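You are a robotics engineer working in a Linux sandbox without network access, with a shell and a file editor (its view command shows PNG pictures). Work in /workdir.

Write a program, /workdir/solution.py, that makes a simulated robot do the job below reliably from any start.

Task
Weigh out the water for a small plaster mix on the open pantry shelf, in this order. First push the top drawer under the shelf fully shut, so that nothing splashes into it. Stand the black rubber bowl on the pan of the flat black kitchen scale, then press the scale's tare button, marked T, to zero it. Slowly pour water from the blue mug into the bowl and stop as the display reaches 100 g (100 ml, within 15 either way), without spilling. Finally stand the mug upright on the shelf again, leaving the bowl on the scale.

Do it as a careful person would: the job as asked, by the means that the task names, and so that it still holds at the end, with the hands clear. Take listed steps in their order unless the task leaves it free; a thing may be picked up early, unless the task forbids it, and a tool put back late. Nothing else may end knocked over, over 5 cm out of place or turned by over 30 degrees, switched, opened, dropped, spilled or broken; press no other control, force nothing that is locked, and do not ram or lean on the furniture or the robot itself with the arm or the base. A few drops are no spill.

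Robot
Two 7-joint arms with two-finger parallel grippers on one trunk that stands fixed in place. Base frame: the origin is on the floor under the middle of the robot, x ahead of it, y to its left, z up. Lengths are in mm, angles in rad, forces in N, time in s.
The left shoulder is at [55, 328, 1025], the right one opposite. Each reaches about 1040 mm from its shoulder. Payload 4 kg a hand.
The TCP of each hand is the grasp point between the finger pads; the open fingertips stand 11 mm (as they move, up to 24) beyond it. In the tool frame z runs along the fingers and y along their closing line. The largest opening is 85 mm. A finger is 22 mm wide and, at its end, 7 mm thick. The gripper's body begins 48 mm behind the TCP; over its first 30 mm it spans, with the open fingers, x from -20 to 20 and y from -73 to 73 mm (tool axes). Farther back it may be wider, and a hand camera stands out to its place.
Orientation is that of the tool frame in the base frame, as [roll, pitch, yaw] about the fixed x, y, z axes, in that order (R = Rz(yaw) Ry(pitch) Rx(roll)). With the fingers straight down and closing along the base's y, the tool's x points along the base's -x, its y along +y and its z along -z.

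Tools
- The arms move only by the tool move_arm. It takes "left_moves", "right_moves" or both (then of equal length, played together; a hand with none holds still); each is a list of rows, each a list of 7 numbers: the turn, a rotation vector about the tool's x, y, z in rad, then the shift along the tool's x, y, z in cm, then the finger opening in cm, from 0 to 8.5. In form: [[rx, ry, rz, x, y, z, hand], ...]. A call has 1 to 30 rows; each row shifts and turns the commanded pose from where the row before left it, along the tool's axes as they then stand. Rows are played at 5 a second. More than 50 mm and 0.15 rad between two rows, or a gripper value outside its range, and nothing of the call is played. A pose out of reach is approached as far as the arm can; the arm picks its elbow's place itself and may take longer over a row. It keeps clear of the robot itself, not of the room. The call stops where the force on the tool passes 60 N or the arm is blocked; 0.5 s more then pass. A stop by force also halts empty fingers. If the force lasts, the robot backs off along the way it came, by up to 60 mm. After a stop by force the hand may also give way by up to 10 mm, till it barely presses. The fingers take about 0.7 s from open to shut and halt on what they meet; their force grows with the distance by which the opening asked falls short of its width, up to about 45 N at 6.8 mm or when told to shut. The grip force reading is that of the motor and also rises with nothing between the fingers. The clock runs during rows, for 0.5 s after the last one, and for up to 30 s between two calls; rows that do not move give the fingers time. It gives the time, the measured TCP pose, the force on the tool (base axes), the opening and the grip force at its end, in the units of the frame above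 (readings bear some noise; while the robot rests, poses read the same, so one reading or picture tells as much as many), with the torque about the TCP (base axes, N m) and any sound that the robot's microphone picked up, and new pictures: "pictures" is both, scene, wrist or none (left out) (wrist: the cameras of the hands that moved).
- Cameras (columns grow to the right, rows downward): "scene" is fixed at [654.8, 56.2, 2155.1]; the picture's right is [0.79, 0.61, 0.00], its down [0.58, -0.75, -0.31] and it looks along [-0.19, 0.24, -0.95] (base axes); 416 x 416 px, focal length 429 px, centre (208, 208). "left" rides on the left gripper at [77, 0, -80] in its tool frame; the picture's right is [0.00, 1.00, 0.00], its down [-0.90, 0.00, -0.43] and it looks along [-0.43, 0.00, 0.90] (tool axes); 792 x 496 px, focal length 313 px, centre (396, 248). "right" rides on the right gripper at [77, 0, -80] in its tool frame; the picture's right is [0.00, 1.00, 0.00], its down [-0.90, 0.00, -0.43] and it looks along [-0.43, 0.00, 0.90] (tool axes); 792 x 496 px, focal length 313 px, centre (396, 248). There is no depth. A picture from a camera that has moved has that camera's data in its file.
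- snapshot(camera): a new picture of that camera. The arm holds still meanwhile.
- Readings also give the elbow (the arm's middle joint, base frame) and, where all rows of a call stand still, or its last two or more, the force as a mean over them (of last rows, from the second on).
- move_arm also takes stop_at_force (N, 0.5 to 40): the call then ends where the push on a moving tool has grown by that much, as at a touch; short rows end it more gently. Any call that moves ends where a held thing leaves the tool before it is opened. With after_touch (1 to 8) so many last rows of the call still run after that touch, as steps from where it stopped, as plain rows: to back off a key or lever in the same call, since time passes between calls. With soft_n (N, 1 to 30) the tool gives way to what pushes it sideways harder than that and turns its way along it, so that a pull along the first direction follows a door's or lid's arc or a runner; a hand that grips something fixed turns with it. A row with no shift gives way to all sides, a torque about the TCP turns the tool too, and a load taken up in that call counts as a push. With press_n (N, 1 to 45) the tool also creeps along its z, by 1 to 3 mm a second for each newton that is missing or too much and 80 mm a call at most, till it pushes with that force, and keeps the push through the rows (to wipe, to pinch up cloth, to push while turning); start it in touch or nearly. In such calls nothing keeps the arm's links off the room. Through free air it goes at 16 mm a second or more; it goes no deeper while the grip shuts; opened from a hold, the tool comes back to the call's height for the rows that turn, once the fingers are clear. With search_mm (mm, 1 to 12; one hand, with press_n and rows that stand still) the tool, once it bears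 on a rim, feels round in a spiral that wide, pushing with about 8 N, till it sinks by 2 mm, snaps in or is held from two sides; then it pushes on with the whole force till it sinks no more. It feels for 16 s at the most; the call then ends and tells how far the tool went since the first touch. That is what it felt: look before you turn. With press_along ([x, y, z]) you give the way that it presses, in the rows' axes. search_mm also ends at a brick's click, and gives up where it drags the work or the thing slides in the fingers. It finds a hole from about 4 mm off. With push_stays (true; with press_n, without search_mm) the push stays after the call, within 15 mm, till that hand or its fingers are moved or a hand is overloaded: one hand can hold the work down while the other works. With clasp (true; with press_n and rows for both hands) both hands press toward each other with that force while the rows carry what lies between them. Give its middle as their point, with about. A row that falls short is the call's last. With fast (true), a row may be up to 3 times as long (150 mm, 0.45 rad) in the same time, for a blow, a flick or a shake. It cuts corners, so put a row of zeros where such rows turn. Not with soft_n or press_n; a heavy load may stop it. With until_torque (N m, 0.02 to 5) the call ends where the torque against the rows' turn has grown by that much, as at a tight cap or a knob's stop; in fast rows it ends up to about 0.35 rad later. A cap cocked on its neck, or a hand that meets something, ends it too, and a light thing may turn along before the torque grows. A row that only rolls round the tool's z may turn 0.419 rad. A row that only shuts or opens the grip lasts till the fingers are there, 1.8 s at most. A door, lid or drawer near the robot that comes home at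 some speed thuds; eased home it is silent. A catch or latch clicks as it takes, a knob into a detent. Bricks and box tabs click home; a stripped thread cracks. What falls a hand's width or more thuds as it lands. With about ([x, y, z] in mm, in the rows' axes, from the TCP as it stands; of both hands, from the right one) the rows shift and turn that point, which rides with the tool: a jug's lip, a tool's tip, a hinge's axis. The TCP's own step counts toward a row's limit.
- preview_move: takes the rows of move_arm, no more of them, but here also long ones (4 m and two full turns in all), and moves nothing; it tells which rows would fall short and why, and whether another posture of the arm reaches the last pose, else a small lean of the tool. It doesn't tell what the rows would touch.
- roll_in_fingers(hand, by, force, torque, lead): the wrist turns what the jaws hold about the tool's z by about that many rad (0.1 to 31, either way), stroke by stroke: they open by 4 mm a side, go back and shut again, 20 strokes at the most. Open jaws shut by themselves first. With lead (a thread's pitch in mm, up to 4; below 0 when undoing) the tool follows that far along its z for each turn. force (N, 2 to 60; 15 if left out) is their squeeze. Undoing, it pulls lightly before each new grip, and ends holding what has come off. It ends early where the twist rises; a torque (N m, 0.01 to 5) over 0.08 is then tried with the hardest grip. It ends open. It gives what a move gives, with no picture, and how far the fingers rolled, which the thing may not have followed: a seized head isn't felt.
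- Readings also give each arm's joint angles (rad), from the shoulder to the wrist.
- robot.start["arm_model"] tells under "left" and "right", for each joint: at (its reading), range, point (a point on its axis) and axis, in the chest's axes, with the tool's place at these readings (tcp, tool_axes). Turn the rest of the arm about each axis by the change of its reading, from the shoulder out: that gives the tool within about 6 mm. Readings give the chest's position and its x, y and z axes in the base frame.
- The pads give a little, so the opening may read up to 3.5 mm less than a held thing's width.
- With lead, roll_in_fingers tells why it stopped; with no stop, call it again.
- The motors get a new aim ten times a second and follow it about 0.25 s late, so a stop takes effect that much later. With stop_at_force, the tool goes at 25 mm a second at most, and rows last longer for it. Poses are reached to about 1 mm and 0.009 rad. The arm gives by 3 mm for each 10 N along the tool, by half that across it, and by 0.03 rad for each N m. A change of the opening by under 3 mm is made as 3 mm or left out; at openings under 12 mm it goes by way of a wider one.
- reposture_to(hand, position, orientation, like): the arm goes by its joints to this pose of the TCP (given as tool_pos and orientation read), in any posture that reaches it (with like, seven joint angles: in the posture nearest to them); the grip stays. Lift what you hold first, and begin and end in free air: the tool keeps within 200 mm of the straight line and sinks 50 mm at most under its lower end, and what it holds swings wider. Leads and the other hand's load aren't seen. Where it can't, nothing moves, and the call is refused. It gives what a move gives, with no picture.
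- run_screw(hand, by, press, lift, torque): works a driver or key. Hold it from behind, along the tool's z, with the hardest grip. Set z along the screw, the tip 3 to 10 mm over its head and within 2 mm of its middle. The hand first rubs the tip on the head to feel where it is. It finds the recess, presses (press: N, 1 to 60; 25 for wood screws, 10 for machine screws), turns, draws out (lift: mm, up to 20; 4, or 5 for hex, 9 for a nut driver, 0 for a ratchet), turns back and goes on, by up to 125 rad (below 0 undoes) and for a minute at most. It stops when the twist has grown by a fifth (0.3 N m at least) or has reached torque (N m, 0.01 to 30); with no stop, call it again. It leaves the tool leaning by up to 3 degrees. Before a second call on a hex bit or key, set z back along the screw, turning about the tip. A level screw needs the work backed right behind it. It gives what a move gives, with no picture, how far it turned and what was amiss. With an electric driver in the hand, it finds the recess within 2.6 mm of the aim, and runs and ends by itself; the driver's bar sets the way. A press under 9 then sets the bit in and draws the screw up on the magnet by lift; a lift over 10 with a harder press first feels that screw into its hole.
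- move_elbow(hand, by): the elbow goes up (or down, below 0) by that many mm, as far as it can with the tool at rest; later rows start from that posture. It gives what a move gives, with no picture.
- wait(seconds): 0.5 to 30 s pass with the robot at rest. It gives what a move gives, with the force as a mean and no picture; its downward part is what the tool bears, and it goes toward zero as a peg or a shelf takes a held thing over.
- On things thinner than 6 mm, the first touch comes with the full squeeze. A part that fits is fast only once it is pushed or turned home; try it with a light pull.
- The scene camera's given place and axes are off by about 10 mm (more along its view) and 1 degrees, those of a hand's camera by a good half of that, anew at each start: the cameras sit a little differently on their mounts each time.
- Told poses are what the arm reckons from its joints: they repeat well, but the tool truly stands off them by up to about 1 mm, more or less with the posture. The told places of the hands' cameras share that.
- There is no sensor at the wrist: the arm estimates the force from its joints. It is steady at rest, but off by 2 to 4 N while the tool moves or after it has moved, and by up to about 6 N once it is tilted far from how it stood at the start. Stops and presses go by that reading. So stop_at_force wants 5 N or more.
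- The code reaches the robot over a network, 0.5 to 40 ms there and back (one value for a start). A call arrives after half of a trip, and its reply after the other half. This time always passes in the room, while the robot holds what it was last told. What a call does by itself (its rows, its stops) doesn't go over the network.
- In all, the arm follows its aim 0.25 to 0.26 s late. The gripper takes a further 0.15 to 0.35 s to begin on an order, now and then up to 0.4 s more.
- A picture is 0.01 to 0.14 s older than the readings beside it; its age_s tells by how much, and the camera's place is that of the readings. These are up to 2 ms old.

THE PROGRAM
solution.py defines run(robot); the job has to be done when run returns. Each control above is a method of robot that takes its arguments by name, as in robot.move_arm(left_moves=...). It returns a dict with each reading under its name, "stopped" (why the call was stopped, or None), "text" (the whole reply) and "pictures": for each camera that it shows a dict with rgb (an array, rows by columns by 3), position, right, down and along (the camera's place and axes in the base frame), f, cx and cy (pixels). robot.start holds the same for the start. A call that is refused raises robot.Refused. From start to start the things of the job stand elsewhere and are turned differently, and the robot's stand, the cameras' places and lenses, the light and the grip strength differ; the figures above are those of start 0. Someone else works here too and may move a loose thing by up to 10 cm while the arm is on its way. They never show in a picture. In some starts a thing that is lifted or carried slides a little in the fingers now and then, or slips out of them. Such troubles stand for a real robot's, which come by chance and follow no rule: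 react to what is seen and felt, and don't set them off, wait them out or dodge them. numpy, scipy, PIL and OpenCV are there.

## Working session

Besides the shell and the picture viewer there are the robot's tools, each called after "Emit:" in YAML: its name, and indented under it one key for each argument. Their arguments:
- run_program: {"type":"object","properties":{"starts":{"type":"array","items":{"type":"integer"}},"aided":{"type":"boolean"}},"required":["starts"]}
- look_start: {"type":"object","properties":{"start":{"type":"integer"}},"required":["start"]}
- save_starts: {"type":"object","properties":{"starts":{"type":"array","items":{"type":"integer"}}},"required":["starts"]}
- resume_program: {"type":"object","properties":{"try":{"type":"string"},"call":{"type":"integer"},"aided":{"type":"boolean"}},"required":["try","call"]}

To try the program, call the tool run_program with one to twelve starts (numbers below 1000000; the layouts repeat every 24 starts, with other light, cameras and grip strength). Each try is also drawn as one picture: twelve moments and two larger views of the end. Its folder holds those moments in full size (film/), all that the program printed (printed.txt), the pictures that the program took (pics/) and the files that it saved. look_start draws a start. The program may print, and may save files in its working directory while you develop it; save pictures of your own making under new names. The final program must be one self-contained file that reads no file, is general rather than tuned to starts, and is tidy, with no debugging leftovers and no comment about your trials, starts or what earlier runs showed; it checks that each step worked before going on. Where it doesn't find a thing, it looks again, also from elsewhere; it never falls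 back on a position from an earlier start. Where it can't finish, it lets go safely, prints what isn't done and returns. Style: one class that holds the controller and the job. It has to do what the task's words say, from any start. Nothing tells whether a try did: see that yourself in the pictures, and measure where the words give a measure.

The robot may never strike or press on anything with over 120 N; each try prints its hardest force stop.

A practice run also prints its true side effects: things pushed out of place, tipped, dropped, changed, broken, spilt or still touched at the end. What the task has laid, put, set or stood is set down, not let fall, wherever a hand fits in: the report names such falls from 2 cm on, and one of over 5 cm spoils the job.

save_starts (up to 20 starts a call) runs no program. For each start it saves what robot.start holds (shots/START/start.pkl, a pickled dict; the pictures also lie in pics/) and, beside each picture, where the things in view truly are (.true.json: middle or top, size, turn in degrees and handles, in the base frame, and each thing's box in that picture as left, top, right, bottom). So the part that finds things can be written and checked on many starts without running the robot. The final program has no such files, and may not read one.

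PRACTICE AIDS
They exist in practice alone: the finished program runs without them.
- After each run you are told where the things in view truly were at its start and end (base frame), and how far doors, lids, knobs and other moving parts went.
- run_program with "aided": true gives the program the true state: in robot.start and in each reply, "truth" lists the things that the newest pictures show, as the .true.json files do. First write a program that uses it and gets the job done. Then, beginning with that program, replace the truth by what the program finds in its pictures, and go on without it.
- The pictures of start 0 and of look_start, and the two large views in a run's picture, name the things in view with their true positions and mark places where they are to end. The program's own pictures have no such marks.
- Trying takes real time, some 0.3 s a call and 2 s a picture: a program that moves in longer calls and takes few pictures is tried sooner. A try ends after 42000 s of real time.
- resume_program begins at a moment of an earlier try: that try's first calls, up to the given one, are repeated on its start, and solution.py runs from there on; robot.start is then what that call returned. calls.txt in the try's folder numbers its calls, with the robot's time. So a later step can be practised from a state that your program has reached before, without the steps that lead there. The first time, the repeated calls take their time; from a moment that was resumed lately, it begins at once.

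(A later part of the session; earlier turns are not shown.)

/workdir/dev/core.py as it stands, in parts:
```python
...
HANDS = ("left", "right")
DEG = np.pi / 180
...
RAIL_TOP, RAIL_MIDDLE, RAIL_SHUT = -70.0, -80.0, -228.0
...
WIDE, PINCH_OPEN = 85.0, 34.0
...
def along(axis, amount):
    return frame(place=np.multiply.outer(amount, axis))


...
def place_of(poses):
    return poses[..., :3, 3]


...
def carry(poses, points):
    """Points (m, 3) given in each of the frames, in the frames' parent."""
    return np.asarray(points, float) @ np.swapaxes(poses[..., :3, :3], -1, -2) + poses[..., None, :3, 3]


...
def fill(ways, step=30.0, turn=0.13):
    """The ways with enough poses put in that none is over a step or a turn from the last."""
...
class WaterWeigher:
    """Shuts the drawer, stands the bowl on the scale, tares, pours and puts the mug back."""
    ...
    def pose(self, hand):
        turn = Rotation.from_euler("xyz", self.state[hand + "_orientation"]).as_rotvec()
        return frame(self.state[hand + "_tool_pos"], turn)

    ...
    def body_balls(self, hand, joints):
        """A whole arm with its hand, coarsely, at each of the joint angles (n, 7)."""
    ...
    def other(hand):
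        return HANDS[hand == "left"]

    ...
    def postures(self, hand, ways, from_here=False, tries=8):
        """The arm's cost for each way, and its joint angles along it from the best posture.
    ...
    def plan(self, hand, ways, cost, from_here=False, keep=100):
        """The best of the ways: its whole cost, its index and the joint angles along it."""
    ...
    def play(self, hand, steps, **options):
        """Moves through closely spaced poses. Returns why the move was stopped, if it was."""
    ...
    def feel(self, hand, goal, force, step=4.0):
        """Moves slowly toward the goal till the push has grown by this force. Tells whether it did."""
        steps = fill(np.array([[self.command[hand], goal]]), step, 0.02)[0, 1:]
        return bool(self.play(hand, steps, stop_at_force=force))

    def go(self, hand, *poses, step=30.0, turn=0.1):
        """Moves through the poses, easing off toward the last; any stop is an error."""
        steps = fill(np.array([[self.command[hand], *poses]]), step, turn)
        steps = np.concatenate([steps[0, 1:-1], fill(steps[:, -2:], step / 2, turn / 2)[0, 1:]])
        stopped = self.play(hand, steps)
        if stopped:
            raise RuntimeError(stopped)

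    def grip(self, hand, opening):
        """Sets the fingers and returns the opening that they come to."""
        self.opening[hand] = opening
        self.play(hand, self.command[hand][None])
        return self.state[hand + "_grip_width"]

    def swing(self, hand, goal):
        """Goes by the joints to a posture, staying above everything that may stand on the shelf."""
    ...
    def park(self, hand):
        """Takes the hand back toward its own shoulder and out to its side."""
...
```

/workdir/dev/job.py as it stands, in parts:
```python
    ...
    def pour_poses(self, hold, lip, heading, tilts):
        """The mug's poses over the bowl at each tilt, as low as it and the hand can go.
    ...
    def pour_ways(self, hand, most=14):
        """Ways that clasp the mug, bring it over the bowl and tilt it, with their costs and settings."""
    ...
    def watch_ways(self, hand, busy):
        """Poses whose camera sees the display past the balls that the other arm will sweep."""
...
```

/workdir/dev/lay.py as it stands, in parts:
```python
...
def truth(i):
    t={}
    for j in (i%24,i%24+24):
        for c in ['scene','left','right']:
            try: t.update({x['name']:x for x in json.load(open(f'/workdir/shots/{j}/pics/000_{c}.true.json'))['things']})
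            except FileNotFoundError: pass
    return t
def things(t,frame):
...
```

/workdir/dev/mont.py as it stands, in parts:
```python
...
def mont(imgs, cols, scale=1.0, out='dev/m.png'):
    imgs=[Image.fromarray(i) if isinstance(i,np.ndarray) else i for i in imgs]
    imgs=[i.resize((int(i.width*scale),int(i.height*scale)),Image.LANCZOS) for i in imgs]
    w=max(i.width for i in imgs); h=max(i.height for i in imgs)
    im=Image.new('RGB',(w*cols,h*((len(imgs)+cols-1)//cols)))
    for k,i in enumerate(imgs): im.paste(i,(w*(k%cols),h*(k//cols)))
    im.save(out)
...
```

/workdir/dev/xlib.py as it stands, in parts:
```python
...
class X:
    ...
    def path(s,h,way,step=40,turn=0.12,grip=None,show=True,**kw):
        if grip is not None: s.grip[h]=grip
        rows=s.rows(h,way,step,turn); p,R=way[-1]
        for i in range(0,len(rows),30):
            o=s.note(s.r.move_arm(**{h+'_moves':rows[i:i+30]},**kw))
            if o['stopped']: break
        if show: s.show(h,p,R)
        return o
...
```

```bash
cd /workdir && cat runs/006_start2/printed.txt | cut -c1-400 | tail -80; cat shots/2/pics/000_scene.true.json | head -c 3500
```

```text
left_grip_force: 0.1
left_joint angles: [-1.339, 0.752, -2.548, 1.892, 1.213, 1.511, -1.103]
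left_elbow: [108.9, 611.0, 1334.1]
right_tool_pos: [532.4, -138.8, 1169.6]
right_orientation: [-0.721, -1.394, -1.309]
right_ft_force: [-0.3, 0.8, -2.5]
right_ft_torque: [0.52, 0.05, -0.28]
right_grip_width: 0.0
right_grip_force: 23.7
right_joint angles: [-1.063, 0.998, -1.372, 2.129, 1.487, -0.604, -0.426]
right_elbow: [221.0, -641.0, 1257.9]
right joints allow a turn about the tool's z of: [5.76, -3.491]
chest position: [0.1, 0.2, 1024.8]
chest axes: [[1.0, 0.0, 0.0], [0.0, 1.0, 0.0], [0.0, 0.0, 1.0]]
100.0
t=56.2 right at [ 149.9 -390.8  -78.2] err (array([-0.8,  0.1, -0.2]), array([-0.003,  0.006,  0.   ])) F [-0.2, 1.0, -0.2] [0.22, 0.12, -0.31] w 0.0 23.9 q [-0.944, 1.517, -0.794, 2.51, 1.363, -0.846, 0.621] stop None
100.0
t=57.5 right at [ 150.  -389.8  -73.6] err (array([   0.2,    0. , -223.6]), array([ 0.776,  0.73 , -0.107])) F [-0.8, 1.2, -2.0] [0.43, 0.03, -0.45] w 40.0 0.0 q [-0.969, 1.522, -0.852, 2.529, 1.29, -0.792, 0.658] stop None
[ 101. -165.    0.]
t=58.8 right at [ 150.3 -387.1  -71.8] err (array([-209.2,   18. , -174.1]), array([ 0.677,  0.987, -0.175])) F [-1.7, 1.5, -2.1] [0.42, 0.03, -0.61] w 40.0 0.0 q [-1.077, 1.682, -1.051, 2.534, 1.063, -0.541, 0.867] stop None
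t=60.1 right at [ 150.7 -376.6  -67.9] err (array([-235.1,    0.6, -112.9]), array([ 0.658,  0.951, -0.172])) F [-1.6, -0.2, -3.0] [0.5, -0.08, -0.51] w 40.0 0.0 q [-1.126, 1.826, -1.272, 2.532, 0.469, -0.365, 1.384] stop None
t=61.5 right at [ 150.7 -376.6  -68. ] err None F [-1.8, -0.2, -3.1] [0.51, -0.09, -0.54] w 0.0 24.3 q [-1.126, 1.826, -1.271, 2.532, 0.471, -0.365, 1.382] stop None
t=65.9 right at [ 145.3 -278.8   13.7] err (array([-137.3,    6. ,  -76.3]), array([-0.05 , -0.023,  0.044])) F [0.8, 1.1, 0.1] [0.18, 0.17, -0.42] w 0.0 0.1 q [-0.984, 1.541, -1.534, 2.318, 0.276, -0.319, 1.124] stop stopped in row 20 (right hand): the force on the tool passed its limit at 72 N (the readings are from after the stop); the commanded pose is now the measured one
{'name': 'rubber bowl', 'centre': [631.0, -72.0, 1064.0], 'size': [120.0, 117.0, 60.0], 'yaw': -164.0, 'tilt': 0, 'foot_top_z': [1034.0, 1094.0]}
t=67.4 right at [ 146.2 -282.2   11.1] err None F [-4.8, -1.7, -1.4] [0.29, 0.15, -0.76] w 0.0 0.4 q [-0.998, 1.559, -1.541, 2.293, 0.288, -0.243, 1.122] stop None
t=68.6 right at [ 127.  -275.9   16. ] err (array([-231.4, -213.7,  -72. ]), array([-0.066, -0.006,  0.008])) F [-4.4, -0.2, -1.7] [0.32, -0.05, -0.58] w 3.1 0.0 q [-0.913, 1.477, -1.515, 2.34, 0.243, -0.443, 1.101] stop stopped in row 4 (right hand): the force on the tool passed its limit at 70 N (the readings are from after the stop); the commanded pose is now the measured one
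{'name': 'rubber bowl', 'centre': [631.0, -72.0, 1064.0], 'size': [120.0, 117.0, 60.0], 'yaw': -164.0, 'tilt': 0, 'foot_top_z': [1034.0, 1094.0]}
t=69.4 right at [ 127.6 -276.5   16.5] err (array([-232. , -214.3,  -36.5]), array([ 0.006, -0.002,  0.   ])) F [-2.7, 0.0, -1.6] [0.25, -0.03, -0.51] w 0.0 24.4 q [-0.918, 1.478, -1.518, 2.335, 0.244, -0.426, 1.096] stop stopped in row 2 (right hand): the force on the tool changed by as much as was asked; the commanded pose now lies on the row's line, as far along as the tool got
{'name': 'rubber bowl', 'centre': [631.0, -72.0, 1064.0], 'size': [120.0, 117.0, 60.0], 'yaw': -164.0, 'tilt': 0, 'foot_top_z': [1034.0, 1094.0]} time: 69.4
left_tool_pos: [445.1, 329.6, 1233.7]
left_orientation: [3.138, -0.871, 0.002]
left_ft_force: [0.4, -0.2, -1.0]
left_ft_torque: [0.11, -0.06, 0.05]
left_grip_width: 39.5
left_grip_force: 0.0
left_joint angles: [-1.339, 0.754, -2.548, 1.892, 1.213, 1.51, -1.103]
left_elbow: [109.0, 611.9, 1334.2]
right_tool_pos: [519.5, -98.6, 1050.5]
right_orientation: [-1.466, -1.389, -0.67]
right_ft_force: [-2.7, 0.0, -1.6]
right_ft_torque: [0.25, -0.03, -0.51]
right_grip_width: 0.0
right_grip_force: 24.4
right_joint angles: [-0.918, 1.478, -1.518, 2.335, 0.244, -0.426, 1.096]
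right_elbow: [305.0, -669.0, 1070.0]
right joints allow a turn about the tool's z of: [5.585, -3.142]
chest position: [0.1, 0.2, 1024.8]
chest axes: [[1.0, 0.0, 0.0], [0.0, 1.0, 0.0], [0.0, 0.0, 1.0]]
stops so far: 2, the hardest at 72 N
stopped in row 2 (right hand): the force on the tool changed by as much as was asked; the commanded pose now lies on the row's line, as far along as the tool got
t=70.8 right at [ 120.6 -286.6   17.7] err None F [-14.7, 8.2, 4.6] [0.08, 0.24, -0.74] w 37.2 0.1 q [-0.908, 1.47, -1.518, 2.353, 0.241, -0.436, 1.094] stop None
t=71.8 right at [ 113.2 -277.3   19.9] err (array([-191.2, -180.5, -108.6]), array([ 0.521,  0.773, -0.061])) F [-1.3, 1.1, 0.8] [0.12, 0.06, -0.45] w 39.5 0.1 q [-0.85, 1.223, -1.506, 2.379, 0.045, -0.572, 0.991] stop stopped in row 3 (right hand): the force on the tool passed its limit at 74 N (the readings are from after the stop); the commanded pose is now the measured one
{'name': 'rubber bowl', 'centre': [636.0, -71.0, 1064.0], 'size': [120.0, 117.0, 60.0], 'yaw': -164.0, 'tilt': 0, 'foot_top_z': [1034.0, 1094.0]}
t=75.8 right at [ -81.6 -176.9  166.5] err (array([-2.7,  0.6, -0.8]), array([ 0.003, -0.004, -0.007])) F [0.9, 0.8, 0.3] [-0.08, 0.11, -0.22] w 0.0 23.8 q [0.777, 0.709, 0.206, 0.454, -0.03, 1.478, -0.216] stop None
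t=77.1 right at [ -82.1 -174.5   61.8] err (array([-0.3,  1.1, -0.5]), array([-0.001, -0.001,  0.   ])) F [-0.1, -0.1, -0.2] [-0.01, 0.06, -0.11] w 0.0 24.1 q [0.819, 0.635, 0.204, 0.939, 0.003, 1.066, -0.248] stop None
t=80.0 right at [ -80.7 -174.6   43.7] err (array([-0.4, -0.3,  4.4]), array([ 0.002,  0.005, -0.001])) F [-1.5, 0.7, 4.9] [0.05, 0.02, -0.18] w 0.0 20.1 q [0.819, 0.63, 0.202, 1.007, 0.005, 0.997, -0.251] stop None
time: 80.0
left_tool_pos: [445.2, 329.7, 1233.6]
left_orientation: [3.138, -0.871, 0.002]
left_ft_force: [-0.1, 0.0, 0.2]
left_ft_torque: [-0.02, 0.03, 0.0]
left_grip_width: 39.5
left_grip_force: 0.1
left_joint angles: [-1.339, 0.754, -2.548, 1.892, 1.213, 1.51, -1.103]
left_elbow: [109.0, 610.8, 1334.1]
right_tool_pos: [621.4, 109.7, 1077.7]
right_orientation: [-3.14, -0.529, 0.437]
right_ft_force: [-1.5, 0.7, 4.9]
right_ft_torque: [0.05, 0.02, -0.18]
right_grip_width: 0.0
right_grip_force: 20.1
right_joint angles: [0.819, 0.63, 0.202, 1.007, 0.005, 0.997, -0.251]
right_elbow: [234.1, -152.0, 1364.0]
right joints allow a turn about the tool's z of: [3.142, -3.665]
chest position: [0.0, 0.2, 1024.8]
chest axes: [[1.0, 0.0, 0.0001], [0.0, 1.0, 0.0], [-0.0001, 0.0, 1.0]]
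heard: click
stops so far: 3, the hardest at 74 N {'name': 'kitchen scale tare button', 'centre': [624.0, 111.0, 1053.0], 'handles': [[624.0, 111.0, 1055.0]], 'moves': 'slides', 'axis': [0.0, 0.0, -1.0], 'now': -0.0, 'shut_open': [0.0, 2.0]}
t=80.7 right at [ -79.9 -173.3   58.1] err (array([ 0.9, -1.1, -4.2]), array([-0.001,  0.   ,  0.   ])) F [0.3, 1.1, -0.1] [-0.26, 0.13, -0.24] w 0.0 23.9 q [0.813, 0.634, 0.201, 0.953, 0.005, 1.054, -0.248] stop None
t=82.6 right at [  19.9 -260.4   80.2] err (array([-0.4,  0.1,  0.2]), array([-0.001,  0.   ,  0.006])) F [-1.0, -0.2, -1.3] [0.13, 0.04, -0.37] w 85.1 0.1 q [0.243, 0.152, -0.358, 1.927, -0.403, 0.129, 0.496] stop None
{"time_s": 0.0, "things": [{"name": "top pantry drawer", "centre": [718.0, 15.0, 805.0], "handles": [[474.0, 15.0, 954.0]], "moves": "slides", "axis": [-1.0, 0.0, 0.0], "now": 100.0, "shut_open": [0.0, 430.0], "box": [45, 180, 338, 362]}, {"name": "rubber bowl", "centre": [601.0, -8.0, 1064.0], "size": [120.0, 117.0, 60.0], "yaw": -163.0, "tilt": 0, "foot_top_z": [1034.0, 1094.0], "box": [184, 200, 236, 252]}, {"name": "kitchen scale pan", "top": [728.0, 166.0, 1052.0], "size": [146.0, 140.0], "yaw": -90.0}, {"name": "kitchen scale tare button", "centre": [624.0, 111.0, 1053.0], "handles": [[624.0, 111.0, 1055.0]], "moves": "slides", "axis": [0.0, 0.0, -1.0], "now": -0.0, "shut_open": [0.0, 2.0], "box": [170, 196, 177, 203]}, {"name": "mug", "centre": [635.0, 371.0, 1081.0], "size": [116.0, 78.0, 95.0], "yaw": 23.0, "tilt": 0, "foot_top_z": [1034.0, 1129.0], "handles": [[685.0, 392.0, 1089.0]], "box": [67, 124, 107, 173]}, {"name": "pantry shelf", "top": [796.0, 29.0, 1034.0], "size": [920.0, 440.0], "yaw": -90.0}, {"name": "kitchen scale", "centre": [710.0, 166.0, 1043.0], "size": [170.0, 220.0, 18.0],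 "yaw": -90.0, "tilt": 0, "foot_top_z": [1034.0, 1052.0], "box": [126, 121, 218, 211]}]}
```

```bash
cd /workdir && cat > dev/act0.py <<'EOF'

    # ---- The job ----

    def choose(self, ways_for, hands=HANDS):
        plans = []
        for hand in hands:
            ways, cost = ways_for(hand)[:2]
            plans.append((*self.plan(hand, ways, cost), hand, ways))
        total, index, track, hand, ways = min(plans, key=lambda plan: plan[0])
        if not np.isfinite(total):
            raise RuntimeError("no plan")
        self.swing(hand, track[0])
        self.go(hand, ways[index, 0])
        return hand, ways[index]

    def again(self, hand, ways_for):
        ways, cost, *more = ways_for(hand)
        total, index, track = self.plan(hand, ways, cost, from_here=True)
        print('again', total)
        if not np.isfinite(total):
            raise RuntimeError("no plan again")
        return ways[index], [m[index] for m in more[0]] if more else None

    def snap(self, cam):
        r = self.robot.snapshot(camera=cam)
        self.tr(r)

    def tr(self, r):
        for t in r.get('truth') or []: self.truth[t['name']] = t
        self.things.update(things(self.truth, frame))

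    def show(self, hand, what):
        s = self.state
        print(f"t={s['time']:.1f}", what, hand, (np.linalg.inv(self.things['bay']) @ self.pose(hand))[:3, 3].round(1), 'F', s[hand+'_ft_force'], s[hand+'_ft_torque'], 'w', s[hand+'_grip_width'], s[hand+'_grip_force'], 'stop', s['stopped'], [l for l in s['text'].split('\n') if 'heard' in l])

    def run(self):
        self.truth = {}
        self.tr(self.robot.start)
        for hand in HANDS: self.go(hand, along(Z, 70) @ self.command[hand])
        for hand in HANDS: self.park(hand)
        for c in ('scene', 'left', 'right'): self.snap(c)
        hand, way = self.choose(self.drawer_ways)
        self.grip(hand, 0); self.snap(hand); self.show(hand, 'ready')
        inward = self.things['bay'][:3, 1]
        self.feel(hand, along(inward, 60) @ way[0], 6); self.show(hand, 'touch')
        while (place_of(way[1]) - place_of(self.command[hand])) @ inward > 35:
            self.go(hand, along(inward, 20) @ self.command[hand], step=8); self.show(hand, 'push')
        self.snap(hand); print(self.truth['top pantry drawer']['now'])
        for k in range(2):
            self.feel(hand, along(inward, 10) @ way[1], 12); self.show(hand, 'home')
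            self.snap(hand); print(self.truth['top pantry drawer']['now'])
        self.go(hand, way[0]); self.snap(hand); print(self.truth['top pantry drawer']['now'])
        self.rail = RAIL_SHUT
        self.grip(hand, WIDE); self.park(hand); self.snap('scene')

        hand, way = self.choose(self.bowl_ways)
        self.grip(hand, PINCH_OPEN); self.snap(hand)
        way, _ = self.again(hand, self.bowl_ways)
        self.go(hand, way[0], way[1]); was = self.things['bowl']; self.snap(hand)
        if np.abs(was - self.things['bowl']).max() > 3:
            print('MOVED'); self.go(hand, way[0]); way, _ = self.again(hand, self.bowl_ways); self.go(hand, way[0], way[1]); self.snap(hand)
        self.feel(hand, way[2], 10, step=8); self.show(hand, 'in')
        self.grip(hand, 0); self.show(hand, 'pinch'); self.snap(hand); print(self.truth['rubber bowl'])
        self.go(hand, way[3], step=12); self.show(hand, 'lift'); self.snap(hand); print(self.truth['rubber bowl'])
        self.go(hand, way[4], step=20); self.show(hand, 'over'); self.snap(hand); self.snap('scene'); print(self.truth['rubber bowl'])
        self.feel(hand, along(Z, -6) @ way[5], 5, step=3); self.show(hand, 'down'); self.snap(hand); print(self.truth['rubber bowl'])
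        self.grip(hand, PINCH_OPEN)
        self.go(hand, way[6], way[7], step=15); self.snap(hand); print(self.truth['rubber bowl'])
        self.park(hand); self.snap('scene')

        hand, way = self.choose(self.tare_ways)
        self.grip(hand, 0); self.snap(hand)
        way, _ = self.again(hand, self.tare_ways)
        self.go(hand, way[0], way[1]); self.snap(hand)
        self.feel(hand, way[2], 8, step=2); self.show(hand, 'tare')
        self.go(hand, way[1], way[0]); self.grip(hand, WIDE); self.snap(hand)
        self.park(hand); self.snap('scene')

        plans = []
        for hand in HANDS:
            ways, cost, more = self.pour_ways(hand)
            plans.append((*self.plan(hand, ways, cost), hand, ways))
        total, index, track, hand, ways = min(plans, key=lambda plan: plan[0])
        busy = self.body_balls(hand, track[len(track) // 2::3])
        eye = self.other(hand)
        self.swing(hand, track[0]); self.go(hand, ways[index, 0]); self.snap(hand)
        way, (hold, lip, heading) = self.again(hand, self.pour_ways)
        self.go(hand, way[0], way[1]); was = self.things['mug']; self.snap(hand)
        if np.abs(was - self.things['mug']).max() > 3:
            print('MOVED'); self.go(hand, way[0]); way, (hold, lip, heading) = self.again(hand, self.pour_ways); self.go(hand, way[0], way[1]); self.snap(hand)
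        track = self.postures(hand, way[None, 2:], from_here=True)[1][0]
        busy = self.body_balls(hand, track[::3])
        loads = fill(way[None, 4:])[0, ::2] @ np.linalg.inv(hold)
        busy = np.vstack([busy, np.column_stack([carry(loads, [(0, 0, 25), (0, 0, 70), (55, 0, 55)]).reshape(-1, 3), np.tile([48, 48, 30], len(loads))])])
        _, watch = self.choose(lambda h: self.watch_ways(h, busy), [eye])
        self.go(eye, watch[1]); self.snap(eye)
        self.feel(hand, way[2], 10, step=8); self.show(hand, 'in')
        self.grip(hand, 0); self.show(hand, 'clasp'); self.snap(hand); print(self.truth['mug'])
        self.go(hand, way[3], step=10); self.show(hand, 'lift'); self.snap(hand); print(self.truth['mug'])
        self.go(hand, way[4], step=10, turn=0.05); self.show(hand, 'over'); self.snap(hand); print(self.truth['mug'])
        tilts = np.arange(0, 91) * DEG
        bowl = self.things['bowl']
        poses = self.pour_poses(hold[None], lip[None], heading[None], tilts)[0][0] @ hold
        last = 0
        for k in (15, 25, 30, 35, 40, 44, 48, 51, 54, 57, 60, 62, 64, 66, 68, 70):
            self.play(hand, poses[last + 1:k + 1]); last = k
            self.show(hand, f'tilt {k}'); self.snap(eye); print(self.truth['mug'], self.truth['rubber bowl'])
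            if k in (57, 66):
                self.state = self.robot.wait(seconds=2); self.snap(eye); self.snap(hand)
        self.play(hand, poses[:last:3][::-1]); self.snap(eye)
        self.go(hand, way[3], step=10, turn=0.05); self.go(hand, along(Z, 10) @ way[2], step=10); self.snap(hand)
        self.feel(hand, along(Z, -6) @ way[2], 6, step=3); self.show(hand, 'down')
        self.grip(hand, WIDE); self.go(hand, way[1], way[0], step=15); self.snap(hand)
        self.go(eye, watch[0]); self.park(eye); self.park(hand); self.snap('scene')
        print(self.truth)


def run(robot):
    np.set_printoptions(precision=2, suppress=True, linewidth=200)
    WaterWeigher(robot).run()
EOF
(cat dev/core.py dev/job.py dev/act0.py; echo; sed -n '/^def things/,$p' dev/lay.py) > solution.py; python3 -c "import solution"
```

```text
(no output)
```

Emit:
run_program:
  starts: [2]
  aided: true

```text
start 2: the program ran to its end; ended at 208 s after 152 calls; force stops 0; side effects: spilled 7 ml or g; something was spilt; picture: runs/007_start2/film.png
truly, at the start (base frame, mm): top pantry drawer middle [718.0, 15.0, 805.0], slid to 100.0 (shut 0.0, open 430.0); rubber bowl middle [601.0, -8.0, 1064.0], turned -163.0 degrees; kitchen scale pan top [728.0, 166.0, 1052.0], turned -90.0 degrees; kitchen scale tare button middle [624.0, 111.0, 1053.0], slid to -0.0 (shut 0.0, open 2.0); mug middle [635.0, 371.0, 1081.0], turned 23.0 degrees; pantry shelf top [796.0, 29.0, 1034.0], turned -90.0 degrees; kitchen scale middle [710.0, 166.0, 1043.0], turned -90.0 degrees
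truly, at the end (base frame, mm): top pantry drawer middle [818.0, 15.0, 805.0], slid to -0.0 (shut 0.0, open 430.0); rubber bowl middle [728.0, 168.0, 1082.0], turned -160.0 degrees; kitchen scale pan top [728.0, 166.0, 1052.0], turned -90.0 degrees; kitchen scale tare button middle [624.0, 111.0, 1053.0], slid to -0.0 (shut 0.0, open 2.0); mug middle [633.0, 373.0, 1081.0], turned 28.0 degrees; pantry shelf top [796.0, 29.0, 1034.0], turned -90.0 degrees
truly, parts that move: top pantry drawer slides from 0 (shut) to 430 (open) mm: 100 at the start, -0 to 100 on the way, -0 at the end; kitchen scale tare button slides from 0 (shut) to 2 (open) mm: -0 at the start, -0 to 2 on the way, -0 at the end
, 60.0], 'yaw': -160.0, 'tilt': 0, 'foot_top_z': [1052.0, 1112.0]}
t=174.1 tilt 68 left [-76.1 -59.8 134.8] F [-0.4, -0.7, -5.9] [0.03, -0.19, 0.02] w 78.7 29.1 stop None []
{'name': 'mug', 'centre': [756.0, 87.0, 1150.0], 'size': [116.0, 78.0, 95.0], 'yaw': 18.0, 'tilt': 68, 'foot_top_z': [1076.0, 1225.0], 'handles': [[801.0, 109.0, 1130.0]]} {'name': 'rubber bowl', 'centre': [728.0, 168.0, 1082.0], 'size': [120.0, 117.0, 60.0], 'yaw': -160.0, 'tilt': 0, 'foot_top_z': [1052.0, 1112.0]}
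t=175.1 tilt 70 left [-77.5 -57.7 135. ] F [-0.7, -0.8, -4.4] [0.07, -0.14, 0.02] w 78.7 29.3 stop None []
{'name': 'mug', 'centre': [759.0, 88.0, 1151.0], 'size': [116.0, 78.0, 95.0], 'yaw': 19.0, 'tilt': 70, 'foot_top_z': [1077.0, 1225.0], 'handles': [[803.0, 111.0, 1131.0]]} {'name': 'rubber bowl', 'centre': [728.0, 168.0, 1082.0], 'size': [120.0, 117.0, 60.0], 'yaw': -160.0, 'tilt': 0, 'foot_top_z': [1052.0, 1112.0]}
t=190.2 down left [-336.4 -179.4   73.4] F [-0.5, 0.7, -1.6] [-0.14, 0.08, -0.02] w 78.4 28.5 stop stopped in row 6 (left hand): the force on the tool changed by as much as was asked; the commanded pose now lies on the row's line, as far along as the tool got []
{'top pantry drawer': {'name': 'top pantry drawer', 'centre': [818.0, 15.0, 805.0], 'handles': [[574.0, 15.0, 954.0]], 'moves': 'slides', 'axis': [-1.0, 0.0, 0.0], 'now': -0.0, 'shut_open': [0.0, 430.0]}, 'rubber bowl': {'name': 'rubber bowl', 'centre': [728.0, 168.0, 1082.0], 'size': [120.0, 117.0, 60.0], 'yaw': -160.0, 'tilt': 0, 'foot_top_z': [1052.0, 1112.0]}, 'kitchen scale pan': {'name': 'kitchen scale pan', 'top': [728.0, 166.0, 1052.0], 'size': [146.0, 140.0], 'yaw': -90.0}, 'kitchen scale tare button': {'name': 'kitchen scale tare button', 'centre': [624.0, 111.0, 1053.0], 'handles': [[624.0, 111.0, 1055.0]], 'moves': 'slides', 'axis': [0.0, 0.0, -1.0], 'now': -0.0, 'shut_open': [0.0, 2.0]}, 'mug': {'name': 'mug', 'centre': [633.0, 373.0, 1081.0], 'size': [116.0, 78.0, 95.0], 'yaw': 28.0, 'tilt': 0, 'foot_top_z': [1034.0, 1129.0], 'handles': [[680.0, 399.0, 1089.0]]}, 'pantry shelf': {'name': 'pantry shelf', 'top': [796.0, 29.0, 1034.0], 'size': [920.0, 440.0], 'yaw': -90.0}, 'kitchen scale': {'name': 'kitchen scale', 'centre': [710.0, 166.0, 1043.0], 'size': [170.0, 220.0, 18.0], 'yaw':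 -90.0, 'tilt': 0, 'foot_top_z': [1034.0, 1052.0]}, 'hinge plate': {'name': 'hinge plate', 'centre': [800.0, -111.0, 769.0], 'size': [50.0, 42.0, 9.0], 'yaw': 40.0, 'tilt': 0, 'foot_top_z': [765.0, 774.0]}}
```

```bash
cd /workdir && cut -c1-260 runs/007_start2/printed.txt | head -80; ls runs/007_start2/pics/*.png | wc -l; ls runs/007_start2/pics/*.png | xargs -n1 basename | tr '\n' ' '
```

```text
t=37.1 ready right [ -60.1 -396.8  -75.8] F [-0.1, 0.1, 0.4] [0.08, 0.36, -0.22] w 0.0 24.2 stop None []
t=40.2 touch right [ -59.6 -355.6  -75.3] F [-0.7, 1.2, 1.5] [0.09, 0.39, -0.36] w 0.0 23.9 stop stopped in row 13 (right hand): the force on the tool changed by as much as was asked; the commanded pose now lies on the row's line, as far along as the tool got 
t=41.5 push right [ -60.  -338.5  -76.4] F [-4.4, 2.4, 1.7] [-0.09, 0.45, -0.45] w 0.0 20.2 stop None []
t=42.9 push right [ -59.7 -317.3  -76.4] F [-3.3, 0.7, 1.7] [-0.05, 0.45, -0.35] w 0.0 19.6 stop None []
t=44.2 push right [ -60.  -297.9  -76.5] F [-3.9, 1.0, 3.2] [-0.08, 0.53, -0.32] w 0.0 19.4 stop None []
t=45.5 push right [ -58.9 -275.5  -76.3] F [-0.4, 1.5, 1.9] [0.07, 0.36, -0.35] w 0.0 24.1 stop None []
17.5
t=47.7 home right [ -59.5 -256.2  -76.5] F [-1.8, 1.8, 1.4] [0.01, 0.19, -0.47] w 0.0 24.6 stop stopped in row 8 (right hand): the force on the tool changed by as much as was asked; the commanded pose now lies on the row's line, as far along as the tool got ['
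-0.0
t=48.9 home right [ -59.6 -256.7  -76.3] F [-1.7, 1.4, 1.7] [0.0, 0.26, -0.47] w 0.0 24.4 stop stopped in row 3 (right hand): the force on the tool changed by as much as was asked; the commanded pose now lies on the row's line, as far along as the tool got []
-0.0
-0.0
again 1.0540108284732823
t=73.5 in left [  81.8 -227.7   56.7] F [0.9, -0.6, 0.5] [0.02, 0.22, 0.05] w 34.4 0.0 stop None []
t=74.8 pinch left [  81.7 -228.2   57.2] F [0.3, -0.5, 0.0] [0.02, 0.17, -0.05] w 5.6 28.4 stop None []
{'name': 'rubber bowl', 'centre': [601.0, -9.0, 1065.0], 'size': [120.0, 117.0, 60.0], 'yaw': -164.0, 'tilt': 1, 'foot_top_z': [1033.0, 1097.0]}
t=76.1 lift left [  81.4 -228.7   90.4] F [0.6, -0.9, -1.7] [0.05, 0.12, -0.15] w 5.6 28.3 stop None []
{'name': 'rubber bowl', 'centre': [601.0, -8.0, 1098.0], 'size': [120.0, 117.0, 60.0], 'yaw': -164.0, 'tilt': 1, 'foot_top_z': [1066.0, 1130.0]}
t=79.1 over left [-90.9 -98.6  88.4] F [-1.2, -0.9, -3.8] [-0.06, -0.37, 0.12] w 5.6 28.0 stop None []
{'name': 'rubber bowl', 'centre': [728.0, 166.0, 1097.0], 'size': [120.0, 117.0, 60.0], 'yaw': -161.0, 'tilt': 1, 'foot_top_z': [1064.0, 1129.0]}
t=81.0 down left [-91.9 -98.6  75.3] F [0.0, -1.4, 0.6] [0.21, 0.06, 0.15] w 5.6 28.8 stop stopped in row 7 (left hand): the force on the tool changed by as much as was asked; the commanded pose now lies on the row's line, as far along as the tool got []
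{'name': 'rubber bowl', 'centre': [728.0, 167.0, 1084.0], 'size': [120.0, 117.0, 60.0], 'yaw': -161.0, 'tilt': 2, 'foot_top_z': [1051.0, 1116.0]}
{'name': 'rubber bowl', 'centre': [728.0, 168.0, 1082.0], 'size': [120.0, 117.0, 60.0], 'yaw': -160.0, 'tilt': 0, 'foot_top_z': [1052.0, 1112.0]}
again 0.8477733862145151
t=105.3 tare left [ -86.8 -176.6   44.5] F [-0.8, 0.1, 5.7] [-0.04, -0.06, 0.07] w 0.0 20.4 stop None ['heard: click']
again 5.794701743511351
t=137.1 in left [-335.8 -178.3   70.7] F [-0.8, -0.6, 0.6] [-0.01, 0.04, 0.14] w 85.1 0.0 stop None []
t=138.8 clasp left [-335.5 -178.3   70.8] F [-0.2, -1.2, 0.4] [-0.03, -0.08, 0.16] w 78.7 29.6 stop None []
{'name': 'mug', 'centre': [635.0, 371.0, 1082.0], 'size': [116.0, 78.0, 95.0], 'yaw': 23.0, 'tilt': 0, 'foot_top_z': [1034.0, 1129.0], 'handles': [[685.0, 392.0, 1089.0]]}
t=141.3 lift left [-335.7 -179.2  161.1] F [-0.5, 0.2, -6.6] [0.16, -0.03, -0.08] w 78.7 30.3 stop None []
{'name': 'mug', 'centre': [635.0, 371.0, 1172.0], 'size': [116.0, 78.0, 95.0], 'yaw': 23.0, 'tilt': 0, 'foot_top_z': [1124.0, 1219.0], 'handles': [[684.0, 392.0, 1180.0]]}
t=147.0 over left [ -97.  -117.3  161.3] F [0.3, -0.2, -6.2] [0.08, -0.07, 0.04] w 78.7 29.1 stop None []
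{'name': 'mug', 'centre': [697.0, 118.0, 1170.0], 'size': [116.0, 78.0, 95.0], 'yaw': -22.0, 'tilt': 1, 'foot_top_z': [1122.0, 1218.0], 'handles': [[747.0, 98.0, 1178.0]]}
t=150.6 tilt 15 left [ -86.1 -114.1  168.3] F [-0.6, 0.1, -6.7] [-0.16, -0.24, 0.0] w 78.7 29.5 stop None []
{'name': 'mug', 'centre': [697.0, 105.0, 1176.0], 'size': [116.0, 78.0, 95.0], 'yaw': -14.0, 'tilt': 15, 'foot_top_z': [1114.0, 1238.0], 'handles': [[750.0, 93.0, 1177.0]]} {'name': 'rubber bowl', 'centre': [728.0, 168.0, 1082.0], 'size': [120.0, 117.0, 60.0],
t=153.1 tilt 25 left [ -78.8 -106.8  170.7] F [-0.4, 0.0, -6.5] [-0.01, -0.22, -0.09] w 78.7 29.0 stop None []
{'name': 'mug', 'centre': [703.0, 95.0, 1178.0], 'size': [116.0, 78.0, 95.0], 'yaw': -8.0, 'tilt': 25, 'foot_top_z': [1109.0, 1247.0], 'handles': [[757.0, 91.0, 1174.0]]} {'name': 'rubber bowl', 'centre': [728.0, 168.0, 1082.0], 'size': [120.0, 117.0, 60.0], '
t=154.7 tilt 30 left [ -76.4 -102.6  167. ] F [1.0, -0.8, -5.9] [0.12, 0.04, 0.15] w 78.7 29.6 stop None []
{'name': 'mug', 'centre': [707.0, 92.0, 1175.0], 'size': [116.0, 78.0, 95.0], 'yaw': -4.0, 'tilt': 30, 'foot_top_z': [1103.0, 1247.0], 'handles': [[760.0, 91.0, 1169.0]]} {'name': 'rubber bowl', 'centre': [728.0, 168.0, 1082.0], 'size': [120.0, 117.0, 60.0], '
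t=156.2 tilt 35 left [-73.  -96.8 153.1] F [0.6, -1.0, -5.3] [0.09, 0.03, 0.21] w 78.7 29.7 stop None []
{'name': 'mug', 'centre': [712.0, 88.0, 1161.0], 'size': [116.0, 78.0, 95.0], 'yaw': -1.0, 'tilt': 35, 'foot_top_z': [1087.0, 1235.0], 'handles': [[766.0, 91.0, 1153.0]]} {'name': 'rubber bowl', 'centre': [728.0, 168.0, 1082.0], 'size': [120.0, 117.0, 60.0], '
t=157.7 tilt 40 left [-71.7 -91.5 140.9] F [-1.0, 0.1, -6.8] [-0.03, -0.32, 0.01] w 78.7 28.9 stop None []
{'name': 'mug', 'centre': [718.0, 86.0, 1150.0], 'size': [116.0, 78.0, 95.0], 'yaw': 3.0, 'tilt': 40, 'foot_top_z': [1074.0, 1225.0], 'handles': [[771.0, 93.0, 1140.0]]} {'name': 'rubber bowl', 'centre': [728.0, 168.0, 1082.0], 'size': [120.0, 117.0, 60.0], 'y
t=159.1 tilt 44 left [-71.2 -86.6 141.7] F [0.5, -0.4, -5.2] [-0.03, -0.05, 0.02] w 78.7 29.0 stop None []
{'name': 'mug', 'centre': [723.0, 84.0, 1151.0], 'size': [116.0, 78.0, 95.0], 'yaw': 5.0, 'tilt': 44, 'foot_top_z': [1074.0, 1228.0], 'handles': [[775.0, 94.0, 1139.0]]} {'name': 'rubber bowl', 'centre': [728.0, 168.0, 1082.0], 'size': [120.0, 117.0, 60.0], 'y
t=160.5 tilt 48 left [-70.1 -81.  142. ] F [1.2, 0.4, -7.5] [-0.13, -0.18, 0.02] w 78.7 28.7 stop None []
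{'name': 'mug', 'centre': [730.0, 83.0, 1152.0], 'size': [116.0, 78.0, 95.0], 'yaw': 8.0, 'tilt': 48, 'foot_top_z': [1074.0, 1229.0], 'handles': [[781.0, 95.0, 1139.0]]} {'name': 'rubber bowl', 'centre': [728.0, 168.0, 1082.0], 'size': [120.0, 117.0, 60.0], 'y
t=161.7 tilt 51 left [-70.5 -77.7 142.9] F [0.0, -2.3, -7.0] [0.26, -0.27, 0.15] w 78.7 29.3 stop None []
{'name': 'mug', 'centre': [734.0, 83.0, 1153.0], 'size': [116.0, 78.0, 95.0], 'yaw': 10.0, 'tilt': 51, 'foot_top_z': [1076.0, 1231.0], 'handles': [[784.0, 97.0, 1139.0]]} {'name': 'rubber bowl', 'centre': [728.0, 168.0, 1082.0], 'size': [120.0, 117.0, 60.0], '
t=162.8 tilt 54 left [-69.9 -74.5 139.8] F [-0.1, -1.5, -5.3] [0.32, -0.06, 0.04] w 78.7 28.8 stop None []
{'name': 'mug', 'centre': [738.0, 82.0, 1151.0], 'size': [116.0, 78.0, 95.0], 'yaw': 12.0, 'tilt': 54, 'foot_top_z': [1074.0, 1229.0], 'handles': [[787.0, 98.0, 1136.0]]} {'name': 'rubber bowl', 'centre': [728.0, 168.0, 1082.0], 'size': [120.0, 117.0, 60.0], '
t=163.9 tilt 57 left [-71.4 -69.8 136.8] F [-0.6, 0.6, -5.8] [-0.12, -0.16, -0.14] w 78.7 29.0 stop None []
{'name': 'mug', 'centre': [743.0, 83.0, 1149.0], 'size': [116.0, 78.0, 95.0], 'yaw': 13.0, 'tilt': 57, 'foot_top_z': [1072.0, 1226.0], 'handles': [[791.0, 101.0, 1133.0]]} {'name': 'rubber bowl', 'centre': [728.0, 168.0, 1082.0], 'size': [120.0, 117.0, 60.0], 
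t=167.6 tilt 60 left [-72.1 -67.1 133.4] F [0.3, -1.1, -3.3] [0.17, 0.01, 0.05] w 78.7 28.9 stop None []
{'name': 'mug', 'centre': [747.0, 83.0, 1147.0], 'size': [116.0, 78.0, 95.0], 'yaw': 15.0, 'tilt': 60, 'foot_top_z': [1070.0, 1224.0], 'handles': [[794.0, 103.0, 1129.0]]} {'name': 'rubber bowl', 'centre': [728.0, 168.0, 1082.0], 'size': [120.0, 117.0, 60.0], 
t=168.7 tilt 62 left [-73.  -65.  133.3] F [-0.6, -1.7, -4.1] [0.14, -0.05, 0.1] w 78.7 28.8 stop None []
{'name': 'mug', 'centre': [749.0, 84.0, 1147.0], 'size': [116.0, 78.0, 95.0], 'yaw': 16.0, 'tilt': 62, 'foot_top_z': [1071.0, 1223.0], 'handles': [[796.0, 104.0, 1129.0]]} {'name': 'rubber bowl', 'centre': [728.0, 168.0, 1082.0], 'size': [120.0, 117.0, 60.0], 
t=169.6 tilt 64 left [-74.3 -62.8 134.4] F [0.1, -0.6, -5.7] [0.06, -0.15, -0.01] w 78.7 28.9 stop None []
{'name': 'mug', 'centre': [752.0, 85.0, 1149.0], 'size': [116.0, 78.0, 95.0], 'yaw': 16.0, 'tilt': 64, 'foot_top_z': [1073.0, 1225.0], 'handles': [[798.0, 106.0, 1130.0]]} {'name': 'rubber bowl', 'centre': [728.0, 168.0, 1082.0], 'size': [120.0, 117.0, 60.0], 
t=170.5 tilt 66 left [-75.4 -61.5 134.2] F [-0.7, -0.7, -5.8] [0.04, -0.2, 0.08] w 78.7 28.8 stop None []
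{'name': 'mug', 'centre': [754.0, 86.0, 1149.0], 'size': [116.0, 78.0, 95.0], 'yaw': 17.0, 'tilt': 66, 'foot_top_z': [1074.0, 1224.0], 'handles': [[800.0, 108.0, 1130.0]]} {'name': 'rubber bowl', 'centre': [728.0, 168.0, 1082.0], 'size': [120.0, 117.0, 60.0], 
t=174.1 tilt 68 left [-76.1 -59.8 134.8] F [-0.4, -0.7, -5.9] [0.03, -0.19, 0.02] w 78.7 29.1 stop None []
{'name': 'mug', 'centre': [756.0, 87.0, 1150.0], 'size': [116.0, 78.0, 95.0], 'yaw': 18.0, 'tilt': 68, 'foot_top_z': [1076.0, 1225.0], 'handles': [[801.0, 109.0, 1130.0]]} {'name': 'rubber bowl', 'centre': [728.0, 168.0, 1082.0], 'size': [120.0, 117.0, 60.0], 
t=175.1 tilt 70 left [-77.5 -57.7 135. ] F [-0.7, -0.8, -4.4] [0.07, -0.14, 0.02] w 78.7 29.3 stop None []
{'name': 'mug', 'centre': [759.0, 88.0, 1151.0], 'size': [116.0, 78.0, 95.0], 'yaw': 19.0, 'tilt': 70, 'foot_top_z': [1077.0, 1225.0], 'handles': [[803.0, 111.0, 1131.0]]} {'name': 'rubber bowl', 'centre': [728.0, 168.0, 1082.0], 'size': [120.0, 117.0, 60.0], 
t=190.2 down left [-336.4 -179.4   73.4] F [-0.5, 0.7, -1.6] [-0.14, 0.08, -0.02] w 78.4 28.5 stop stopped in row 6 (left hand): the force on the tool changed by as much as was asked; the commanded pose now lies on the row's line, as far along as the tool got 
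{'top pantry drawer': {'name': 'top pantry drawer', 'centre': [818.0, 15.0, 805.0], 'handles': [[574.0, 15.0, 954.0]], 'moves': 'slides', 'axis': [-1.0, 0.0, 0.0], 'now': -0.0, 'shut_open': [0.0, 430.0]}, 'rubber bowl': {'name': 'rubber bowl', 'centre': [728.0
55
000_left.png 000_right.png 000_scene.png 016_scene.png 017_left.png 018_right.png 027_right.png 034_right.png 036_right.png 039_right.png 041_right.png 049_scene.png 055_left.png 057_left.png 061_left.png 063_left.png 066_left.png 067_scene.png 069_left.png 073_left.png 078_scene.png 085_left.png 088_left.png 093_left.png 096_scene.png 102_left.png 104_left.png 111_right.png 115_left.png 117_left.png 120_left.png 122_right.png 124_right.png 126_right.png 129_right.png 131_right.png 133_right.png 135_right.png 137_right.png 139_right.png 141_right.png 144_right.png 145_left.png 147_right.png 149_right.png 151_right.png 153_right.png 155_right.png 156_left.png 158_right.png 160_right.png 163_right.png 166_left.png 171_left.png 179_scene.png 
```

View /workdir/runs/007_start2/film.png

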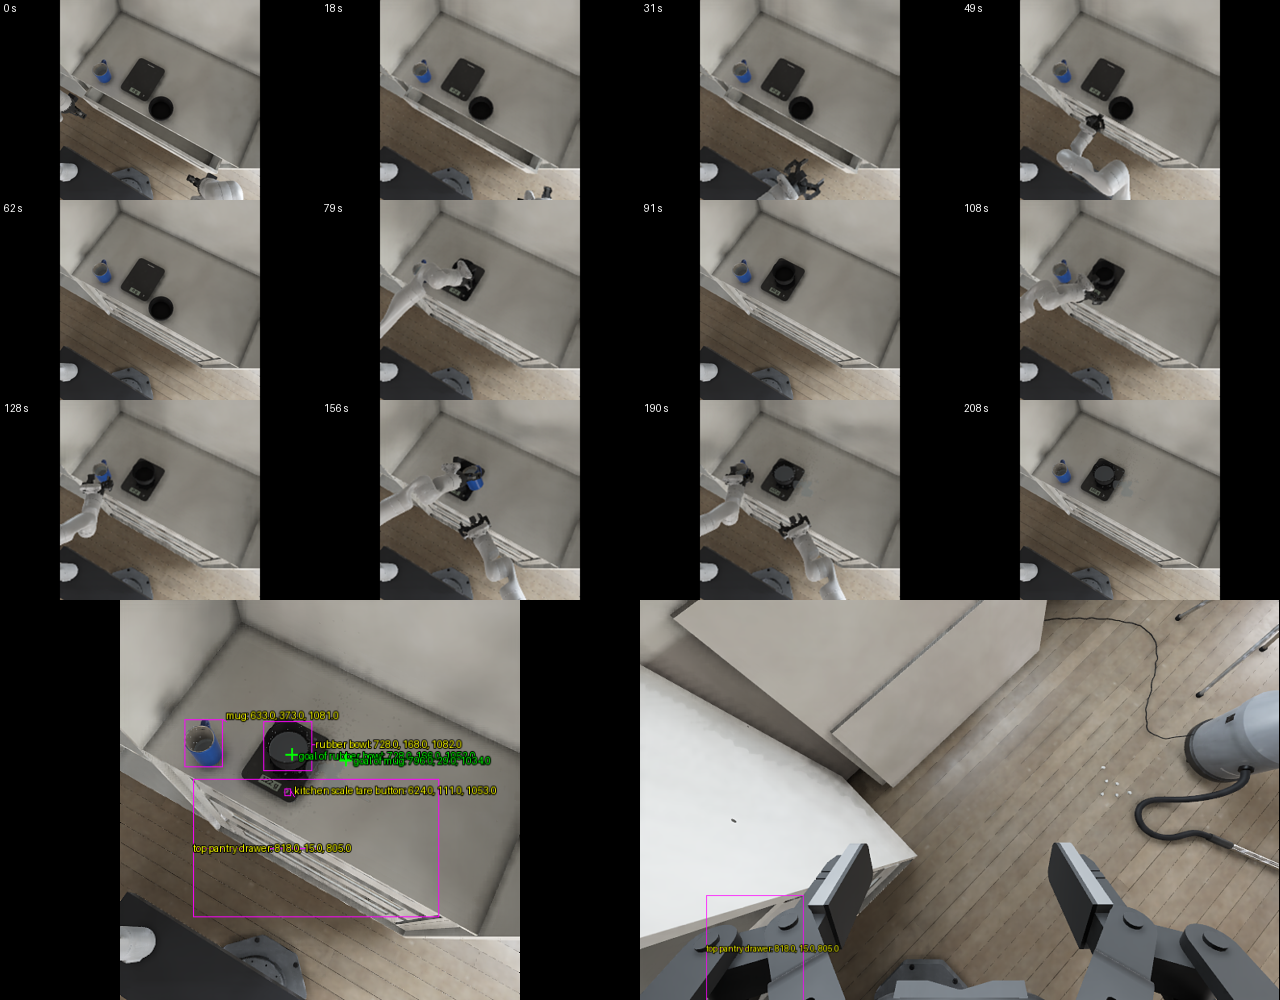

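```bash
cd /workdir && cat dev/mont.py; python3 - <<'EOF'
import sys,glob; sys.path.insert(0,'dev')
from mont import mont
from PIL import Image, ImageDraw
ims=[]
for n,l in zip([111,131,133,135,137,139,141,144,147,149,151,153,155,158,160,163],['0',40,44,48,51,54,57,'57w',60,62,64,66,'66w',68,70,'back']):
    im=Image.open(f'runs/007_start2/pics/{n}_right.png').convert('RGB').crop((300,20,560,260)); ImageDraw.Draw(im).text((4,4),str(l),fill=(255,0,0)); ims.append(im)
mont(ims,4,1.6,'dev/m.png')
EOF
```

```text
import pickle, sys, numpy as np
from PIL import Image
def mont(imgs, cols, scale=1.0, out='dev/m.png'):
    imgs=[Image.fromarray(i) if isinstance(i,np.ndarray) else i for i in imgs]
    imgs=[i.resize((int(i.width*scale),int(i.height*scale)),Image.LANCZOS) for i in imgs]
    w=max(i.width for i in imgs); h=max(i.height for i in imgs)
    im=Image.new('RGB',(w*cols,h*((len(imgs)+cols-1)//cols)))
    for k,i in enumerate(imgs): im.paste(i,(w*(k%cols),h*(k//cols)))
    im.save(out)
def st(i): return pickle.load(open(f'/workdir/shots/{i}/start.pkl','rb'))
if __name__=='__main__':
    mont([st(i)['pictures'][c]['rgb'] for i in [2,15,22] for c in ['left','right']],2,1.0,'dev/m.png')
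    mont([st(i)['pictures']['scene']['rgb'] for i in [23,1,16,35]],2,2.0,'dev/m2.png')
```

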